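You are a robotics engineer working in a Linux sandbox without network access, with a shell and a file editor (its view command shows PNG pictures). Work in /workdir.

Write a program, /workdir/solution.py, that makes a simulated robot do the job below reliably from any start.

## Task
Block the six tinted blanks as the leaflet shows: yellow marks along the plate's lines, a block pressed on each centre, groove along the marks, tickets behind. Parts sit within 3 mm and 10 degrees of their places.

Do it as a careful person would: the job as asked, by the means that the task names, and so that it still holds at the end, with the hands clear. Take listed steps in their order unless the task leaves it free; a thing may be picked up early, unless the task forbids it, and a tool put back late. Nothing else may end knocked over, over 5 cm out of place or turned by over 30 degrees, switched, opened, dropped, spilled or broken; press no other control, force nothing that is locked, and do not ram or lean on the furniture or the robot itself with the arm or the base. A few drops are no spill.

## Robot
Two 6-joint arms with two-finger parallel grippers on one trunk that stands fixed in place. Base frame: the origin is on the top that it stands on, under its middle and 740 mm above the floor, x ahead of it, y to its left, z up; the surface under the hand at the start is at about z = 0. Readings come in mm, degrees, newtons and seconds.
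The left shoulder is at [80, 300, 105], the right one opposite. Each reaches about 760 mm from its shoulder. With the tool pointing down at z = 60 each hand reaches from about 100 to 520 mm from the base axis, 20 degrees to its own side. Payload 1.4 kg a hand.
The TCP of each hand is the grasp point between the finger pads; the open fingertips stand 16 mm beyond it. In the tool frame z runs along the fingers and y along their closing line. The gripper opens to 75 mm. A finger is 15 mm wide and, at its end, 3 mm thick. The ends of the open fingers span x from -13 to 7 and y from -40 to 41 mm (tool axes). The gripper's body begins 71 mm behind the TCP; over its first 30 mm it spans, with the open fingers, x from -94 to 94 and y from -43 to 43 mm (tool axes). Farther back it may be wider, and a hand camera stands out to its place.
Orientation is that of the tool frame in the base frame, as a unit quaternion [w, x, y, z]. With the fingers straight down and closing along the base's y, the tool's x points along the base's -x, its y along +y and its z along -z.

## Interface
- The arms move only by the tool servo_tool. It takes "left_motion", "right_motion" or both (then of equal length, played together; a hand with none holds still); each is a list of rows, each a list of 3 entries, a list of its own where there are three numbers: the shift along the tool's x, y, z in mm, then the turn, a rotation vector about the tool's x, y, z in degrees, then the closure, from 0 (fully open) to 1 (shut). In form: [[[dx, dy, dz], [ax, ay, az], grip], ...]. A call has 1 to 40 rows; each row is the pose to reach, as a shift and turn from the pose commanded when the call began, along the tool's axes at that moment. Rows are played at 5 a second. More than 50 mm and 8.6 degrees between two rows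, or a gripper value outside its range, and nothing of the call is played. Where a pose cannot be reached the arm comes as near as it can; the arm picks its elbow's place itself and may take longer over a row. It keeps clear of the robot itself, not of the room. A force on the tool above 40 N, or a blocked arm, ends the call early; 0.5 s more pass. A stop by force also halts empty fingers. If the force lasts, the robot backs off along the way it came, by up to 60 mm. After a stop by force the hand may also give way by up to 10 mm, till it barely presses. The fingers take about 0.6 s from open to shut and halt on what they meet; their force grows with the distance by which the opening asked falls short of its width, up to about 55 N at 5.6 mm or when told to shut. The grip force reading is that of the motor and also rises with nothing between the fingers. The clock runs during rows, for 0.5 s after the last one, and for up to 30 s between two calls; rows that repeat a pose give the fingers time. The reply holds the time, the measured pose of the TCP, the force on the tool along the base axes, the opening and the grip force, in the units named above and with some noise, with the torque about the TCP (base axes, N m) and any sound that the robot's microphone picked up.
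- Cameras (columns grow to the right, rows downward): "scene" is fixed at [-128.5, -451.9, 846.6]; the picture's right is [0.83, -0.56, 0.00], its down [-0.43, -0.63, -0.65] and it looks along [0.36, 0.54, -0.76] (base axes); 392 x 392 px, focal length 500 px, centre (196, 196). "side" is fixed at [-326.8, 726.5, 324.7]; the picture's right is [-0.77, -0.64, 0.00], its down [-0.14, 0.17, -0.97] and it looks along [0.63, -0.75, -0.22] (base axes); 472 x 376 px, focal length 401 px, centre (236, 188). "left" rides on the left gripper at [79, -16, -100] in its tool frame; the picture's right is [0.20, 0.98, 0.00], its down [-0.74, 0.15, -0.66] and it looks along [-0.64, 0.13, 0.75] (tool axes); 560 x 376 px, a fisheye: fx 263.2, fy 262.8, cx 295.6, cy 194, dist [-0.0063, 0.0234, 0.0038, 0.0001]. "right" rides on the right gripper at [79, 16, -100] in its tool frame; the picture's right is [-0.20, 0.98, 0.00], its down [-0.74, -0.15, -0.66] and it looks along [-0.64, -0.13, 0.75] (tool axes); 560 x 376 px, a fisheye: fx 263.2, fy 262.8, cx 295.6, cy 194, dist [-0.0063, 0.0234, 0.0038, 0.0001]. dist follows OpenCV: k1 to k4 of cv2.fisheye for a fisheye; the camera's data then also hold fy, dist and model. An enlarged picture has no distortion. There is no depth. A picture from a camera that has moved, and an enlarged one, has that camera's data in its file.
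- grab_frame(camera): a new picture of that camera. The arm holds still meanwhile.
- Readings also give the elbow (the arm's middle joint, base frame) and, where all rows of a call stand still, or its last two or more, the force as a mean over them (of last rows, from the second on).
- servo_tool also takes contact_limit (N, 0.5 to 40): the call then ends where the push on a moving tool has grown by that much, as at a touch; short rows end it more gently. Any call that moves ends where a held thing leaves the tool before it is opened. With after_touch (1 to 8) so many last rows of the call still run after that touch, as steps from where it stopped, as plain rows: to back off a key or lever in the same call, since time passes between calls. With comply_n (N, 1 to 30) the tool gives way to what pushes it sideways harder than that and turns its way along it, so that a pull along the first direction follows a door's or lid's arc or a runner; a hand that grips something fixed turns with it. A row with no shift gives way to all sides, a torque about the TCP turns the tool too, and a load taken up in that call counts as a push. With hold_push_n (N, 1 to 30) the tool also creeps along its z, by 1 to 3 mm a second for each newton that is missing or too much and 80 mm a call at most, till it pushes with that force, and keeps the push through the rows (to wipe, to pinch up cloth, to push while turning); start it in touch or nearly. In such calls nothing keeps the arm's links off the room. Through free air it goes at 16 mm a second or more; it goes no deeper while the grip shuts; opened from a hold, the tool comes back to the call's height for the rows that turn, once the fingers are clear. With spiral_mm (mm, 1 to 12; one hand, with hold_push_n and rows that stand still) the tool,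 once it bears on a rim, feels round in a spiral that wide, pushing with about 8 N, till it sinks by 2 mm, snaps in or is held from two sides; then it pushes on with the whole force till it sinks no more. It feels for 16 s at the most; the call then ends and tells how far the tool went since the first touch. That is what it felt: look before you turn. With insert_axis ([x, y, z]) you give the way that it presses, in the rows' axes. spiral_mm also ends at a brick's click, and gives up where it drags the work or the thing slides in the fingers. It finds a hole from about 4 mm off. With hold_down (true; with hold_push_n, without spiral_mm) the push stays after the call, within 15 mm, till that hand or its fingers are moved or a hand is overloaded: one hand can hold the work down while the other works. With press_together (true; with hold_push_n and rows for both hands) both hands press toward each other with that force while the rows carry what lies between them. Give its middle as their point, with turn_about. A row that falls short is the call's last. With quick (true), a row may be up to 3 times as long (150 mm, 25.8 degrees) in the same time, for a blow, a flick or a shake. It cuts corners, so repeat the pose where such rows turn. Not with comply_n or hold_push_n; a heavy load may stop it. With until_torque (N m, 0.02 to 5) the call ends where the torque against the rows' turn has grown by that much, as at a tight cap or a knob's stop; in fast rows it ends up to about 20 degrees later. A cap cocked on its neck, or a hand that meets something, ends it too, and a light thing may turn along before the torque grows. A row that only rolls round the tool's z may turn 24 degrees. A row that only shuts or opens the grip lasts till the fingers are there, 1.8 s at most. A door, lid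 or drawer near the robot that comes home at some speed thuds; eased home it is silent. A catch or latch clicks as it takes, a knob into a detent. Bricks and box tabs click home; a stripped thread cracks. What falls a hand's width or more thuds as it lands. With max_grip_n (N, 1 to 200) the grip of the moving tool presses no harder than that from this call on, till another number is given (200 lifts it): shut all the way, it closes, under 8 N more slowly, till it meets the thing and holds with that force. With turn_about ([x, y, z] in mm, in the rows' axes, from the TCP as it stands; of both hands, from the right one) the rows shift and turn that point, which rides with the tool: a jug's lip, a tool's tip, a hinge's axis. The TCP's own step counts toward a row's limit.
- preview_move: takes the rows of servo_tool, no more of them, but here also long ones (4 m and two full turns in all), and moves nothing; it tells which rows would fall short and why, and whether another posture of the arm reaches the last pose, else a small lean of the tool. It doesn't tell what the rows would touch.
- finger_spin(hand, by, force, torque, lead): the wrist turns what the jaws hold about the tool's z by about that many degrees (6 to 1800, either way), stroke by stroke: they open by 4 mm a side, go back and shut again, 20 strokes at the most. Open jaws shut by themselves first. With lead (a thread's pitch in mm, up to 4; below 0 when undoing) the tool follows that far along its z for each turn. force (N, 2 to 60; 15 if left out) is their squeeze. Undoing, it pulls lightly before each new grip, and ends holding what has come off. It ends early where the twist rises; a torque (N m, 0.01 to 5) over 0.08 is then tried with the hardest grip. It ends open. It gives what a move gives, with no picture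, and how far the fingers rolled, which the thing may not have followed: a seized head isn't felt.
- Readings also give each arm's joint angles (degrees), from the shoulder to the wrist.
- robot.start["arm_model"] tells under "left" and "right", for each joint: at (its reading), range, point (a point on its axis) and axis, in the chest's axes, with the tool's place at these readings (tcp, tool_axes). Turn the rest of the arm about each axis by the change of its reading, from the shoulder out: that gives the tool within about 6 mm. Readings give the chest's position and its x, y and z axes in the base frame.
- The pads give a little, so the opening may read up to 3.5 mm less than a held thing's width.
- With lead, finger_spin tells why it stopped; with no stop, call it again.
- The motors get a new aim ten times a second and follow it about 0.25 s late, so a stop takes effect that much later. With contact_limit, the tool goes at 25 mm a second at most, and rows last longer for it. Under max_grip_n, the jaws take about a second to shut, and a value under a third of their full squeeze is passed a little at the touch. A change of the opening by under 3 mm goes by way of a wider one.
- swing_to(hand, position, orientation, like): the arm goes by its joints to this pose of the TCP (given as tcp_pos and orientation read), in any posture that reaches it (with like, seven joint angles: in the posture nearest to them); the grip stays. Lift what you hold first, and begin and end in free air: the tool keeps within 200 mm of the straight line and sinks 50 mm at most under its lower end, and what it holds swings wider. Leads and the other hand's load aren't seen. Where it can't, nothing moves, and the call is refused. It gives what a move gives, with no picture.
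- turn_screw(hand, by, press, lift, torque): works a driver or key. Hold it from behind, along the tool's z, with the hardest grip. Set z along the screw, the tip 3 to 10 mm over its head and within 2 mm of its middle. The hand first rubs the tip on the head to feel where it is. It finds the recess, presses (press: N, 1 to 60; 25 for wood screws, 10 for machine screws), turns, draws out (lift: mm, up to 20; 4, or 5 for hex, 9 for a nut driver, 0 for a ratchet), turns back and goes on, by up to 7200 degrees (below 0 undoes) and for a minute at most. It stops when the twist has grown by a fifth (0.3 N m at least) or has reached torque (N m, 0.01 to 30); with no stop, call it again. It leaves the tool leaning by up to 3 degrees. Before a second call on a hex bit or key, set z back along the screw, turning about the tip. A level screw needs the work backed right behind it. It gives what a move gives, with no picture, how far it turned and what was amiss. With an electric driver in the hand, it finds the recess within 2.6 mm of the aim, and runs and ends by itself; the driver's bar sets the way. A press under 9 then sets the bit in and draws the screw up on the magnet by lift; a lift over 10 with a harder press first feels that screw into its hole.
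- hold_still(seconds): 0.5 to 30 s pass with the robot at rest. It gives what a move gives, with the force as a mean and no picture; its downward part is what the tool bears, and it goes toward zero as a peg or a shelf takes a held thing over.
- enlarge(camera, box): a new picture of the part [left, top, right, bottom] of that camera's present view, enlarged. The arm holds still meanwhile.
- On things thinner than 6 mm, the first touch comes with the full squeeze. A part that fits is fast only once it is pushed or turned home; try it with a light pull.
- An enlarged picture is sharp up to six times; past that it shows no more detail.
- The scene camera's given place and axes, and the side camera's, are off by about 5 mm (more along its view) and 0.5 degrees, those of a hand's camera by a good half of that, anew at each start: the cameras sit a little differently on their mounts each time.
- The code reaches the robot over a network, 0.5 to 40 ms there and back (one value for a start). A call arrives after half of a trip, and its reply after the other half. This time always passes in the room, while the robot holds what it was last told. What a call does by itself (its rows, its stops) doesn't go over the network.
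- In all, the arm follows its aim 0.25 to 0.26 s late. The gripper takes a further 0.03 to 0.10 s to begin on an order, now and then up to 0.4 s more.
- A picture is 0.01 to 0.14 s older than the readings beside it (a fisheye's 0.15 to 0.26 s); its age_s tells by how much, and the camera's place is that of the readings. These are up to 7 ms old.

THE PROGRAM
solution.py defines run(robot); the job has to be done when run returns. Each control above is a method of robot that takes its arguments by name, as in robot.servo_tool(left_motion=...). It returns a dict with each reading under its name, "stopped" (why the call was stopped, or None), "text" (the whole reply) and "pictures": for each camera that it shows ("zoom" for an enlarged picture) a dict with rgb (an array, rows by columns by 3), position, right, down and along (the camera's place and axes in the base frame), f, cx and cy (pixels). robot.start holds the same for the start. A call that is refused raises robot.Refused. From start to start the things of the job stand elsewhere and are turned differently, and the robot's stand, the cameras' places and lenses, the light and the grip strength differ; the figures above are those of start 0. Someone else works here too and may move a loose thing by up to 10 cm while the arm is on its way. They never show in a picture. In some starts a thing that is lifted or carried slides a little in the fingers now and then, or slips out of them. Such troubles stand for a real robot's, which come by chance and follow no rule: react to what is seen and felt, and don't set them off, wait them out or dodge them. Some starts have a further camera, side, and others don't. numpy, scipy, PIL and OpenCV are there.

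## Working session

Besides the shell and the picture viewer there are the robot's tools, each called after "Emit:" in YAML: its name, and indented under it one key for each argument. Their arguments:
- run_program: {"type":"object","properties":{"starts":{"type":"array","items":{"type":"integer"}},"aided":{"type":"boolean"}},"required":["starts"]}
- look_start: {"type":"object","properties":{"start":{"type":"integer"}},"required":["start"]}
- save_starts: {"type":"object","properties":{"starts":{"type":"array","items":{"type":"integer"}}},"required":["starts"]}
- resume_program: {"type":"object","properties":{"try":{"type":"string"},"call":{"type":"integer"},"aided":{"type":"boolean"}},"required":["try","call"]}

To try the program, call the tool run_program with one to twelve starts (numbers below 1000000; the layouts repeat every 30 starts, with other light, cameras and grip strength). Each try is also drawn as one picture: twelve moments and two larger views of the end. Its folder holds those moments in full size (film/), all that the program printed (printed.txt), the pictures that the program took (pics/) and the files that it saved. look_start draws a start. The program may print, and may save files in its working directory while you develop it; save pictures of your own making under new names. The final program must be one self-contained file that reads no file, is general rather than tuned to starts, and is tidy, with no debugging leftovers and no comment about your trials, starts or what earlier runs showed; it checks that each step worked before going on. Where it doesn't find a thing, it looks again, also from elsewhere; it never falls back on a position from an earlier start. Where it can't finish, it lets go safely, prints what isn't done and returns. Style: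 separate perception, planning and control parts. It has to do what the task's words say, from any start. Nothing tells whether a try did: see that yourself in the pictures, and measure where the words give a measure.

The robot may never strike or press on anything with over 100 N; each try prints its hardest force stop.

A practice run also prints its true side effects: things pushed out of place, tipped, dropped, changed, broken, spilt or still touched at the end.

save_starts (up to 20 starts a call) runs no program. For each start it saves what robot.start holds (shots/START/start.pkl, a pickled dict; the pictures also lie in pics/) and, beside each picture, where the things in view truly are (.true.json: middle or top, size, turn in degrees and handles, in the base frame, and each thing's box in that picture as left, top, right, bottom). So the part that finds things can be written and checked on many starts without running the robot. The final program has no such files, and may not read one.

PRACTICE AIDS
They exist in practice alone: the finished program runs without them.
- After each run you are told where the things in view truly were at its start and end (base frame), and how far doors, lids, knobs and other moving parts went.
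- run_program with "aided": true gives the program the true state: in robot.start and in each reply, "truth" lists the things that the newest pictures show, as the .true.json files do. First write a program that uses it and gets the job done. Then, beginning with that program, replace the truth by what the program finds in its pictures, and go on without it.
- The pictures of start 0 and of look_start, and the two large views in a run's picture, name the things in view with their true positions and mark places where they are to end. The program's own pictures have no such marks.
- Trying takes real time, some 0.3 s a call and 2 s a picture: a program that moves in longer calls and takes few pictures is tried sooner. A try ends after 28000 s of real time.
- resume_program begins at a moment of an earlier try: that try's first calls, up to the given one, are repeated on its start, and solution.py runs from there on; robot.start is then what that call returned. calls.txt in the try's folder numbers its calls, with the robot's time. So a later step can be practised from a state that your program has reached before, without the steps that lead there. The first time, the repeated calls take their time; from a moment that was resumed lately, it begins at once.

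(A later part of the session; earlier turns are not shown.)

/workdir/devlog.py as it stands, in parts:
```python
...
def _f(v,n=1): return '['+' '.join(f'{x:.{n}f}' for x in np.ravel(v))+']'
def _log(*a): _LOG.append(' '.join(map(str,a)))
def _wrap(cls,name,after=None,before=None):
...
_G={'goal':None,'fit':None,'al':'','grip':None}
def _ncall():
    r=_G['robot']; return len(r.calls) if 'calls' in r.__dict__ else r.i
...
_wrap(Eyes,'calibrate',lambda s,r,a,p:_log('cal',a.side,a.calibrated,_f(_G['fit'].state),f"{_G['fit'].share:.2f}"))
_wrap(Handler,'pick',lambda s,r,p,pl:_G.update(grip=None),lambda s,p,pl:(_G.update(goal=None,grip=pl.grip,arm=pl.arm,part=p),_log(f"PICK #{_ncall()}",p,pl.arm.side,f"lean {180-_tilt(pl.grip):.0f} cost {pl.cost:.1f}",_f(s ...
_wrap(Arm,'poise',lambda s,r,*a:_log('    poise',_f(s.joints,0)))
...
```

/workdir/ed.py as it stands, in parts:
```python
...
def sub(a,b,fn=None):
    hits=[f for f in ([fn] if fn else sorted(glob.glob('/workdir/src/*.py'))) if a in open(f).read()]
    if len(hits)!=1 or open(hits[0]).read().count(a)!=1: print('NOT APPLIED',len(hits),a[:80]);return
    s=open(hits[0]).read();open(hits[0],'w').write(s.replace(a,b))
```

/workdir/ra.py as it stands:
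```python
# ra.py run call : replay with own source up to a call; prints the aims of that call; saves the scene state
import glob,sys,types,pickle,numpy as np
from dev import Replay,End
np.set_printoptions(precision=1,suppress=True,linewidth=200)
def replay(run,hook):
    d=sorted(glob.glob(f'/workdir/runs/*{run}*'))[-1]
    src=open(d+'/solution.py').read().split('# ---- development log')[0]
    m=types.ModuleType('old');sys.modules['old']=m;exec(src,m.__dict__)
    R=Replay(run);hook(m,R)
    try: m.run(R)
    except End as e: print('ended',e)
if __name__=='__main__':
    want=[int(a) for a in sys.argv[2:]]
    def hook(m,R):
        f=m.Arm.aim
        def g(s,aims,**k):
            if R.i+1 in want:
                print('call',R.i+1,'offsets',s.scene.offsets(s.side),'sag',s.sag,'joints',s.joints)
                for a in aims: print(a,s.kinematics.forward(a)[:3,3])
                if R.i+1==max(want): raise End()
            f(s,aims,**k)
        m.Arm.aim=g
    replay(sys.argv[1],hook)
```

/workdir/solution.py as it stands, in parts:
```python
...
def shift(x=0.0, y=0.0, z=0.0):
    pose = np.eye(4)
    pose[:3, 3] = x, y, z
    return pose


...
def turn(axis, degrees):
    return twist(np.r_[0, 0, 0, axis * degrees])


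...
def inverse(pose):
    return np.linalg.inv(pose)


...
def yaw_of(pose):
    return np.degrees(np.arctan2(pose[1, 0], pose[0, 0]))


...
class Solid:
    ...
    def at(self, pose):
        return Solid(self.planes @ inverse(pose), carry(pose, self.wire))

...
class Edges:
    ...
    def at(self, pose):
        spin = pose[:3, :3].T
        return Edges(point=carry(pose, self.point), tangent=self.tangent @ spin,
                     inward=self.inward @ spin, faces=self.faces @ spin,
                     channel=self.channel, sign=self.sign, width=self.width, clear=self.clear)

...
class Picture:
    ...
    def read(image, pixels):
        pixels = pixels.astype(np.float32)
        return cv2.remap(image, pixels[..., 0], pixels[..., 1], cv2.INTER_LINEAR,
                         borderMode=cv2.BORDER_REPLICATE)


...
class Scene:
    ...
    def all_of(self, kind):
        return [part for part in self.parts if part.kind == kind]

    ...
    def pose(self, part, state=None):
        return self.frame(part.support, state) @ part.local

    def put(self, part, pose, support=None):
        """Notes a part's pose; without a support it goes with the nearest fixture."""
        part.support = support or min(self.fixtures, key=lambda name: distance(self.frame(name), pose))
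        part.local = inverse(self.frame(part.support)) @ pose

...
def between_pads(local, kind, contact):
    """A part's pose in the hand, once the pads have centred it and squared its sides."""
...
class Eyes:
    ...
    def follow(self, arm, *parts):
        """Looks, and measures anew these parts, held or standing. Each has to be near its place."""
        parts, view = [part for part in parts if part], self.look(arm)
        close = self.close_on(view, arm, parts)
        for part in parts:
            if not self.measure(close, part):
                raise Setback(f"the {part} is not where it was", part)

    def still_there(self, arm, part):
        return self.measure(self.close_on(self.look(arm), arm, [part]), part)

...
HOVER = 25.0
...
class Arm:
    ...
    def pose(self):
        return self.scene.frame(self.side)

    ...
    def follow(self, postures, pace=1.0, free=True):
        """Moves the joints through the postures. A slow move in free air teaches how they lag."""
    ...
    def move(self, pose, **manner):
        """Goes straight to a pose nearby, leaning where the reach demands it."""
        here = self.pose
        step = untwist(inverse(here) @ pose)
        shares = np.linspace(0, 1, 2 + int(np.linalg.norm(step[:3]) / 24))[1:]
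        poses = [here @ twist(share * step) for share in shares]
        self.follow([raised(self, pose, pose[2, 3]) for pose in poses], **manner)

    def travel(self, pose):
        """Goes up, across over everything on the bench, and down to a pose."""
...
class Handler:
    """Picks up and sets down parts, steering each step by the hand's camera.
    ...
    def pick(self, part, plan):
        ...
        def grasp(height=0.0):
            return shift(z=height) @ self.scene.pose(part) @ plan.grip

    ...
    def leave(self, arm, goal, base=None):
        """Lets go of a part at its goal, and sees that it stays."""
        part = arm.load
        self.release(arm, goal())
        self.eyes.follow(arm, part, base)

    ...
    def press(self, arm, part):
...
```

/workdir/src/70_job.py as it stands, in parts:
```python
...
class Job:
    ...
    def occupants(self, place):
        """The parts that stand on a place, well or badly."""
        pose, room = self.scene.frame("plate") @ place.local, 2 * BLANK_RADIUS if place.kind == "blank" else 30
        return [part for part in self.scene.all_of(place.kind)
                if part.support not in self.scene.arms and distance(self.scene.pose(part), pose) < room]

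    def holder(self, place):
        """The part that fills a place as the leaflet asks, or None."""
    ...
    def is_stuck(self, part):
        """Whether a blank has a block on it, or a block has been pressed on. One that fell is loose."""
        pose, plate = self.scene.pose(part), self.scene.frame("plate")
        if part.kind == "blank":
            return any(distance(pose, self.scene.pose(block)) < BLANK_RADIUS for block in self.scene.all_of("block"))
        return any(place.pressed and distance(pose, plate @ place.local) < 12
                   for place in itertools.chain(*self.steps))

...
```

```bash
cd /workdir && python3 tq.py 042_start372 205 235 | cut -c1-220; cat tq.py; ls runs/042_start372/pics | sed -n 1,5p; ls runs/042_start372/pics | grep -n "^2[12345]" | head -30
```

```text
207 [391.9, -50.6, 53.4] [ 31.4  32.6  78.6  71.2  90.8 104.4] w 27.8 F [4.6, 3.5, -0.3] 3 [  0.26   2.6  -12.86  -2.13   0.45   0.03] []
208 [390.4, -51.3, 53.1] [ 31.4  32.8  78.4  71.8  90.8 104.4] w 27.8 F [-2.7, -2.2, -0.3] 2 [-0.24 -0.27  8.07  1.14 -0.24  0.07] []
209 [390.3, -51.1, 53.2] [ 31.4  32.8  78.4  71.8  90.8 104.4] w 27.8 F [-1.2, -0.7, -0.7] 3 [-0.23 -1.73  1.49  0.5  -0.16 -0.1 ] []
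210 [390.5, -51.2, 53.0] [ 31.4  32.8  78.4  71.7  90.8 104.4] w 27.8 F [-2.4, -1.2, 0.1] 3 [ 0.21 -0.17  1.41  0.21 -0.06 -0.  ] []
211 [390.2, -51.6, 50.6] [ 31.4  33.2  78.4  71.8  90.8 104.4] w 27.8 F [-2.9, -1.1, -0.4] 3 [-0.16  0.06  1.51  0.19 -0.05 -0.  ] []
212 [393.5, -50.3, 52.8] [ 31.3  33.1  77.9  71.5  90.9 104.5] w 13.4 F [1.0, 0.4, -0.3] 3 [ -0.18   0.73 -11.82  -1.5    0.42   0.02] []
213 [393.2, -50.4, 86.8] [ 31.3  31.8  72.3  77.8  91.  104.5] w 13.4 F [0.6, -0.3, -2.1] 5 [ -0.66   1.88 -36.63  -1.72   0.28   0.28] []
219 [394.7, -51.2, 86.1] [30.3 37.8 63.3 84.2 89.3 93.6] w 13.4 F [-2.2, -2.5, -0.9] 5 [-3.27  2.09 14.62  5.03  0.55 -9.89] []
222 [397.2, -50.3, 74.7] [30.1 36.1 68.7 78.5 88.8 94. ] w 13.4 F [3.1, 1.8, 1.0] 4 [ 1.77  2.52  1.33 -3.08  1.38  0.9 ] []
225 [396.1, -50.8, 65.1] [30.1 37.5 68.7 78.6 88.9 93.9] w 13.4 F [-1.7, 0.3, 0.1] 6 [-0.2  -1.68 19.53  3.2  -0.61 -0.31] []
226 [394.8, -51.2, 52.6] [30.1 39.5 68.4 78.8 88.9 93.9] w 13.4 F [-1.9, -1.8, 1.0] 5 [-0.29 -0.5  13.75  1.98 -0.14  0.04] []
229 [395.6, -51.6, 48.5] [30.3 39.6 69.  78.1 89.5 94.1] w 13.4 F [0.4, -0.5, 20.5] 14 [-21.94 -11.54  54.02   6.72  -7.35   0.13] []
230 [394.6, -53.2, 46.5] [30.2 39.7 69.4 78.  89.6 94. ] w 13.4 F [-0.4, -0.1, 24.3] 14 [-2.59 -1.65 18.11  1.71 -1.91 -0.14] []
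231 [395.6, -50.2, 52.3] [30.2 39.1 69.  78.  89.  93.9] w 13.4 F [3.3, 2.4, 1.6] 6 [ 12.44   2.81 -84.11 -10.11   8.71   0.14] []
232 [395.7, -50.0, 53.8] [30.2 39.  68.9 78.  88.9 93.8] w 17.6 F [0.4, -0.3, -1.0] 3 [ 2.25  1.5  -6.03 -0.91  0.69 -0.2 ] []
233 [395.9, -50.4, 54.0] [30.1 39.  68.9 78.1 88.8 93.8] w 27.5 F [-1.2, 1.0, -1.6] 3 [ 0.15  0.02 -1.51 -0.1   0.06 -0.  ] []
234 [396.6, -50.4, 88.5] [30.1 38.  62.5 84.5 88.8 93.8] w 27.5 F [-3.4, -2.3, -2.5] 3 [  0.02  -3.37 -34.31  -0.88   0.16  -0.02] []
# tq.py run first last : aims (joint space, integrated from the rows) against the readings; no pictures loaded
import sys,glob,pickle
from dev import *
d=sorted(glob.glob(f'/workdir/runs/*{sys.argv[1]}*'))[-1]
S,C=pickle.load(open(d+'/rec.pkl','rb'))
K={s:Kinematics(S,s) for s in('left','right')}
for i in range(int(sys.argv[2]),int(sys.argv[3])+1):
    n,k,r=C[i-1]
    if n!='servo_tool': continue
    s='left' if 'left_motion' in k else 'right'
    R=np.array([a+b for a,b,c in k[s+'_motion']])
    if isinstance(r,tuple): print(i,'REFUSED',R[0],len(R)); continue
    print(i,r[s+'_tcp_pos'],np.array(r[s+'_joint angles'])[Kinematics.JOINTS],'w',r[s+'_grip_width'],'F',r[s+'_contact_force'],len(R),R[-1],[ (a,b) for a,b in r.items() if not a.startswith(('left','right','chest')) and a not in('time','text','pictures') and b])
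1000_zoom.json
1000_zoom.png
1004_left.json
1004_left.png
1005_zoom.json
```

```bash
cd /workdir && cp -r src src_041 && cat ed.py && sed -n 1,75p src/32_scene.py && grep -n "def put" -A22 src/32_scene.py
```

```text
import glob
def sub(a,b,fn=None):
    hits=[f for f in ([fn] if fn else sorted(glob.glob('/workdir/src/*.py'))) if a in open(f).read()]
    if len(hits)!=1 or open(hits[0]).read().count(a)!=1: print('NOT APPLIED',len(hits),a[:80]);return
    s=open(hits[0]).read();open(hits[0],'w').write(s.replace(a,b))


@dataclass(eq=False)
class Part:
    """A blank, block or ticket. Its pose is kept relative to the fixture or hand that has it."""

    kind: str
    colour: str
    model: Model
    support: str
    local: np.ndarray
    redness: float = 0.0

    def __str__(self):
        return f"{self.colour} {self.kind}"


class Scene:
    """What is known of the bench: the fixtures, the parts, and how far the arms read off.

    The fixtures' (x, y, yaw) and both arms' errors form one Gaussian estimate.
    """

    SLOTS = {"plate": np.arange(0, 3), "left board": np.arange(3, 6), "right board": np.arange(6, 9),
             "left": np.arange(9, 20), "right": np.arange(20, 31)}
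    ARM_ERRORS = (1.2, 1.2, 1.2, 3.5, 2.5, 3.5, 25, 15, 10, 0.5, 1.0)
    STOCK = {"blank": 6, "block": 6, "ticket": 3}

    def __init__(self):
        self.state, self.covariance = np.zeros(31), np.zeros((31, 31))
        self.fixtures, self.parts, self.arms = [], [], {}

    def add_arm(self, arm):
        """Enters an arm. Whatever its errors, its fingertips are at first about where they read."""
        self.arms[arm.side] = arm
        self.loosen(arm.side, self.ARM_ERRORS)
        self.tighten(lambda state: self.frame(arm.side, state)[:3, 3], 3.0)

    def all_of(self, kind):
        return [part for part in self.parts if part.kind == kind]

    def missing(self):
        return [kind for kind, count in self.STOCK.items() if len(self.all_of(kind)) < count]

    def add_part(self, part):
        """Adds a part and names its tint: by rank, once all of its kind are known."""
        self.parts.append(part)
        if part.kind != "block":
            tints = ["green", "grey", "brown"]
            part.colour = tints[np.searchsorted([-0.14, 0.11], part.redness)]
            ranked = sorted(self.all_of(part.kind), key=lambda other: other.redness)
            if len(ranked) == self.STOCK[part.kind]:
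                for rank, other in enumerate(ranked):
                    other.colour = tints[3 * rank // len(ranked)]

    def loosen(self, name, spread):
        """Adds doubt to the first of a fixture's or an arm's numbers."""
        slot = self.SLOTS[name][:len(spread)]
        self.covariance[slot, slot] += np.square(spread)

    def tighten(self, measure, spread):
        """Takes it that a function of the state is what the estimate says, to within a spread."""
        rates = np.array([measure(self.state + 0.01 * step) - measure(self.state)
                          for step in np.eye(len(self.state))]) / 0.01
        links = self.covariance @ rates
        doubt = rates.T @ links + spread ** 2 * np.eye(rates.shape[1])
        self.covariance = self.covariance - links @ np.linalg.solve(doubt, links.T)

    def frame(self, name, state=None):
        """The true pose of a fixture or of a hand."""
        values = (self.state if state is None else state)[self.SLOTS[name]]
        if name in self.arms:
            return self.arms[name].kinematics.forward(self.arms[name].joints, values)
        return flat(*values)

79:    def put(self, part, pose, support=None):
80-        """Notes a part's pose; without a support it goes with the nearest fixture."""
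81-        part.support = support or min(self.fixtures, key=lambda name: distance(self.frame(name), pose))
82-        part.local = inverse(self.frame(part.support)) @ pose
83-
84-    def things(self, state=None):
85-        """Each fixture and part with its model and pose."""
86-        return ([(name, FIXTURES[name], self.frame(name, state)) for name in self.fixtures]
87-                + [(part, part.model, self.pose(part, state)) for part in self.parts])
88-
89-    def solids(self, state=None):
90-        """Every solid that can hide something, with its owner."""
91-        solids = [(owner, solid.at(pose)) for owner, model, pose in self.things(state)
92-                  for solid in model.solids]
93-        for side, arm in self.arms.items():
94-            pose = self.frame(side, state)
95-            solids += [(side, solid.at(pose)) for solid in hand_solids(round(arm.opening))]
96-        return solids
97-
98-    def obstacles(self, but):
99-        """What a hand must keep clear of, but for the parts named."""
100-        feet = [ROBOT_FOOT.at(shift(*arm.kinematics.base[:2])) for arm in self.arms.values()]
101-        return [ROBOT_FOOT, *feet] + [solid.at(pose) for owner, model, pose in self.things()
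```

```bash
cd /workdir && cat > e2.py <<'EOF'
from ed import sub
sub('''    def pick(self, part, plan):
        arm, how''','''    def pick(self, part, plan, base=None):
        """Grasps and lifts a part, which may stand on a base. Gives the pose that it stood at."""
        arm, how''')
sub('''        arm.travel(grasp(HOVER))
        self.eyes.follow(arm, part)
''','''        arm.travel(grasp(HOVER))
        self.eyes.follow(arm, part, base)
''')
sub('''        self.scene.put(part, self.scene.pose(part), arm.side)
        part.local = between_pads(part.local, part.kind, how.contact)
        arm.move(shift(z=HOVER) @ arm.pose, pace=0.4)
        self.eyes.follow(arm, part)
''','''        stood = self.scene.pose(part)
        self.scene.put(part, stood, arm.side)
        part.local = between_pads(part.local, part.kind, how.contact)
        arm.move(shift(z=HOVER) @ arm.pose, pace=0.4)
        self.eyes.follow(arm, part)
        return stood
''')
sub('''    def steer(self, arm, goal, lead, within, looks, base=None):''','''    def reseat(self, arm, blank, seat, stood):
        """Sets a blank true on its seat by the held block, which stood on it and sticks to it."""
        part, askew = arm.load, self.scene.pose(blank)
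        self.scene.put(blank, seat @ turn(Z, 180 * round(yaw_of(inverse(seat) @ askew) / 180)))

        def goal():
            return self.scene.pose(blank) @ inverse(askew) @ stood

        self.place(arm, goal)
        self.press(arm, part)
        self.leave(arm, goal, blank)

    def steer(self, arm, goal, lead, within, looks, base=None):''')
sub('''    def open_places(self, step):
        """The places of a step that are still to be filled, and can be."""
        return [place for place in step if not self.holder(place) and place.tries < self.TRIES
                and (not place.base or self.holder(place.base))]
''','''    def is_blocked(self, place):
        """Whether a seat has its blank with a block on it, so that only the block can set it right."""
        return any(part.colour == place.colour and self.is_stuck(part) for part in self.occupants(place))

    def is_ready(self, place):
        if place.base:
            return self.holder(place.base) or self.is_blocked(place.base)
        return not self.is_blocked(place)

    def open_places(self, step):
        """The places of a step that are still to be filled, and can be."""
        return [place for place in step
                if not self.holder(place) and place.tries < self.TRIES and self.is_ready(place)]
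''')
sub('''            if part.colour != place.colour or any(other is not part for other in self.occupants(place)):
                return None
            return plan_transfer''','''            occupants = self.occupants(place)
            if part.colour != place.colour or any(other is not part for other in occupants):
                return None
            if self.is_stuck(part) and not (place.base and occupants):
                return None
            return plan_transfer''')
sub('''        parts = [part for part in self.scene.all_of(places[0].kind)
                 if part not in placed and not self.is_stuck(part)]
''','''        parts = [part for part in self.scene.all_of(places[0].kind) if part not in placed]
''')
sub('''        base = place.base and self.holder(place.base)
        on_base = base and part in self.occupants(place)
''','''        base = place.base and self.occupants(place.base)[0]
        under = base if part in self.occupants(place) else None
''')
sub('''            self.handler.pick(part, plan)
            if on_base and not self.eyes.still_there(arm, base):      # the pad holds: the blank came along
                self.handler.place(arm, origin)
                self.handler.press(arm, part)
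            else:
                self.handler.place(arm, goal, base)
            place.pressed = bool(base)
            self.handler.leave(arm, goal, base)
''','''            stood = self.handler.pick(part, plan, under)
            if under and not self.eyes.still_there(arm, under):      # the pad holds: the blank came along
                place.tries, place.pressed = place.tries + 2, True
                self.handler.reseat(arm, under, self.goal(place.base), stood)
            else:
                self.handler.place(arm, goal, base)
                place.pressed = bool(base)
                self.handler.leave(arm, goal, base)
''')
EOF
python3 e2.py
sed -i 's/lambda s,r,p,pl:_G.update(grip=None),lambda s,p,pl:(/lambda s,r,p,pl,*b:_G.update(grip=None),lambda s,p,pl,*b:(/' devlog.py
cat >> devlog.py <<'EOF'
_wrap(Eyes,'still_there',lambda s,r,a,p:_log(f'!! BOND #{_ncall()}','LOOSE' if r else 'fast',p,f"{_G['best']:.2f}"))
EOF
cat > x10.py <<'EOF'

# experiment: when all blocks are on, each is lifted once to see whether its blank comes along
_open=Job.open_places
def _op(self,step):
    if step is self.steps[3]:
        if not getattr(self,'_done',0):
            self._done=1
            _log('!! TESTS',[f"{p} {_f(np.r_[p.local[:3,3],yaw_of(p.local)])}" for p in self.scene.parts if p.kind!='ticket'])
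            for place in self.steps[1]+self.steps[2]: place.pressed=False; place.tries=0
            return _open(self,self.steps[1])
        return []
    return _open(self,step)
Job.open_places=_op
_res=Handler.reseat
def _rs(self,arm,blank,seat,stood):
    self._n=getattr(self,'_n',0)+1
    if self._n==2: seat=seat@turn(Z,14); _log('!! SKEW')
    _res(self,arm,blank,seat,stood)
    _log('!! RESEATED',_f(np.r_[blank.local[:3,3],yaw_of(blank.local)]))
Handler.reseat=_rs
EOF
cat src/*.py devlog.py x10.py devwrap.py > solution.py; python3 -c "import ast;ast.parse(open('solution.py').read())"; python3 lint.py; cat smoke.py; grep -n "def inspect" -A14 src/70_job.py
```

```text
unused globals [] unused methods []
# replays a recorded run against the current source + log, until the calls diverge
import sys,types,traceback
from dev import Replay,End,source
m=types.ModuleType('cur');sys.modules['cur']=m;exec(compile(source()+open('devlog.py').read(),'solution.py','exec'),m.__dict__)
R=Replay(sys.argv[1])
try: m.run(R)
except End as e: print('diverged',e)
except Exception: print(traceback.format_exc()[-900:])
open('v/log.txt','w').write('\n'.join(m._LOG)+'\n')
print('\n'.join(m._LOG[-int(sys.argv[2]) if len(sys.argv)>2 else -8:]))
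103:    def inspect(self):
104-        """Looks over the plate once more, and forgets the parts that do not show where they were."""
105-        for y in COLUMNS.values():
106-            point = carry(self.scene.frame("plate"), (30, y, 0))
107-            arm = next(filter(None, (self.overlook(point, away) for away in (200, 260, 330))), None)
108-            if arm:
109-                view = self.eyes.look(arm)
110-                for part in [part for part in self.scene.parts
111-                             if part.support == "plate" and abs(part.local[1, 3] - y) < 40]:
112-                    if not self.eyes.measure(self.eyes.close_on(view, arm, [part]), part):
113-                        self.scene.parts.remove(part)
114-        self.take_stock(self.middle("plate"))
115-
116-    # ---- what is where
117-
```

```bash
cd /workdir && time timeout 560 python3 smoke.py 041_start372 14 | cut -c1-200
```

```text
diverged (516, 'servo_tool')
   #471 al 0.77 block 0.72 w13.4 held[-0.2 0.1 12.4]
   #475 al 0.88 block 0.70 miss[-2.0 -0.3 29.8 0.1 -0.2 -0.3] F[1 1 0]
    poise [45 37 69 54 90 -2]
   #478 al 0.84 block 0.70 miss[0.5 -0.9 15.1 -0.9 -1.2 0.0] F[3 3 0]
    nudge 8x [-1.2 -0.2 -0.0] -> [-0.6 0.5 -0.1]
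   #488 al 0.83 block 0.72 miss[1.9 0.3 12.4 -0.5 -1.4 0.1] F[2 3 0]
    nudge 8x [-0.5 1.3 0.0] -> [1.8 -0.6 0.0]
   #498 al 0.81 block 0.71 miss[2.1 -3.4 11.9 -1.4 -1.5 -0.0] F[-0 1 -0]
    nudge 4x [1.9 -0.7 0.0] -> [-0.1 -0.0 0.1]
   #504 al 0.79 block 0.71 miss[1.0 -1.0 11.5 -0.8 -1.3 0.1] F[1 0 2]
   #507 al 0.80 block 0.71 miss[0.7 -0.5 5.8 -0.2 -0.9 0.0] F[-0 0 0]
    on 8.8 -> 3.0
  #509 push 24 [0.0 0.1 23.0]
   #515 al 0.86 block 0.93 d[-1.7 -3.0 -0.2 -2.6 3.4 -6.0] AT[-1.7 -3.0 -6.1]
real	1m9.492s
user	1m39.154s
sys	0m1.353s
```

```bash
cd /workdir && cat b5.py; sed -n 166,176p runs/041_start372/log.txt | cut -c1-200; timeout 500 python3 b5.py 041_start372 471 507 515 | tail -5
```

```text
# b5.py run call... : replay with own source; draws the last trace of the measure() ending at those calls
from ra import *
from dev import draw,mont,save
import cv2
want=[int(a) for a in sys.argv[2:]];ims=[];L=[]
def hook(m,R):
    last={}
    p=m.Tracer.polish
    def P(s,st): last['fit']=p(s,st);last['t']=s;return last['fit']
    m.Tracer.polish=P
    f=m.Eyes.measure
    def g(s,v,part):
        r=f(s,v,part)
        if R.i in want:
            F=last['fit'];e=last['t'].place(F.state)
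            ims.append(cv2.resize(draw(v.picture,e,F.found),(600,600),interpolation=cv2.INTER_AREA));L.append(f"{R.i} {[(int((e.channel==ch).sum()),round(float(F.found[e.channel==ch].mean()),2)) for ch in np.unique(e.channel)]}")
        if R.i>=max(want): raise End()
        return r
    m.Eyes.measure=g
replay(sys.argv[1],hook)
save('v/b1.png',mont(ims,2,L))
   #449 al 0.76 block 1.00 miss[0.3 1.0 2.9 0.5 0.8 0.0] F[-2 -1 -1]
    on 5.9 -> 3.0
  #451 push 24 [-0.2 0.0 22.6]
   #457 al 0.83 block 0.94 AT[0.3 0.2 -0.5]
PICK #459 blue block right lean 20 cost 4.6 [277 -218 9] sag [0.0 -0.0 0.0 -0.0 0.0 0.0] fr [0.2 0.3 0.6 0.6 0.5 0.4]
   #464 al 0.77 block 0.92 hand[-1.1 0.7 24.6 0.4 0.1 1.5]
   #467 al 0.72 block 0.85 hand[-1.1 -0.4 -0.4 -0.0 0.1 -0.1]
   #471 al 0.77 block 0.72 w13.4 held[-0.2 0.1 12.4]
   #475 al 0.88 block 0.70 miss[-2.0 -0.3 29.8 0.1 -0.2 -0.3] F[1 1 0]
    poise [45 37 69 54 90 -2]
   #478 al 0.84 block 0.70 miss[0.5 -0.9 15.1 -0.9 -1.2 0.0] F[3 3 0]
ended 
```

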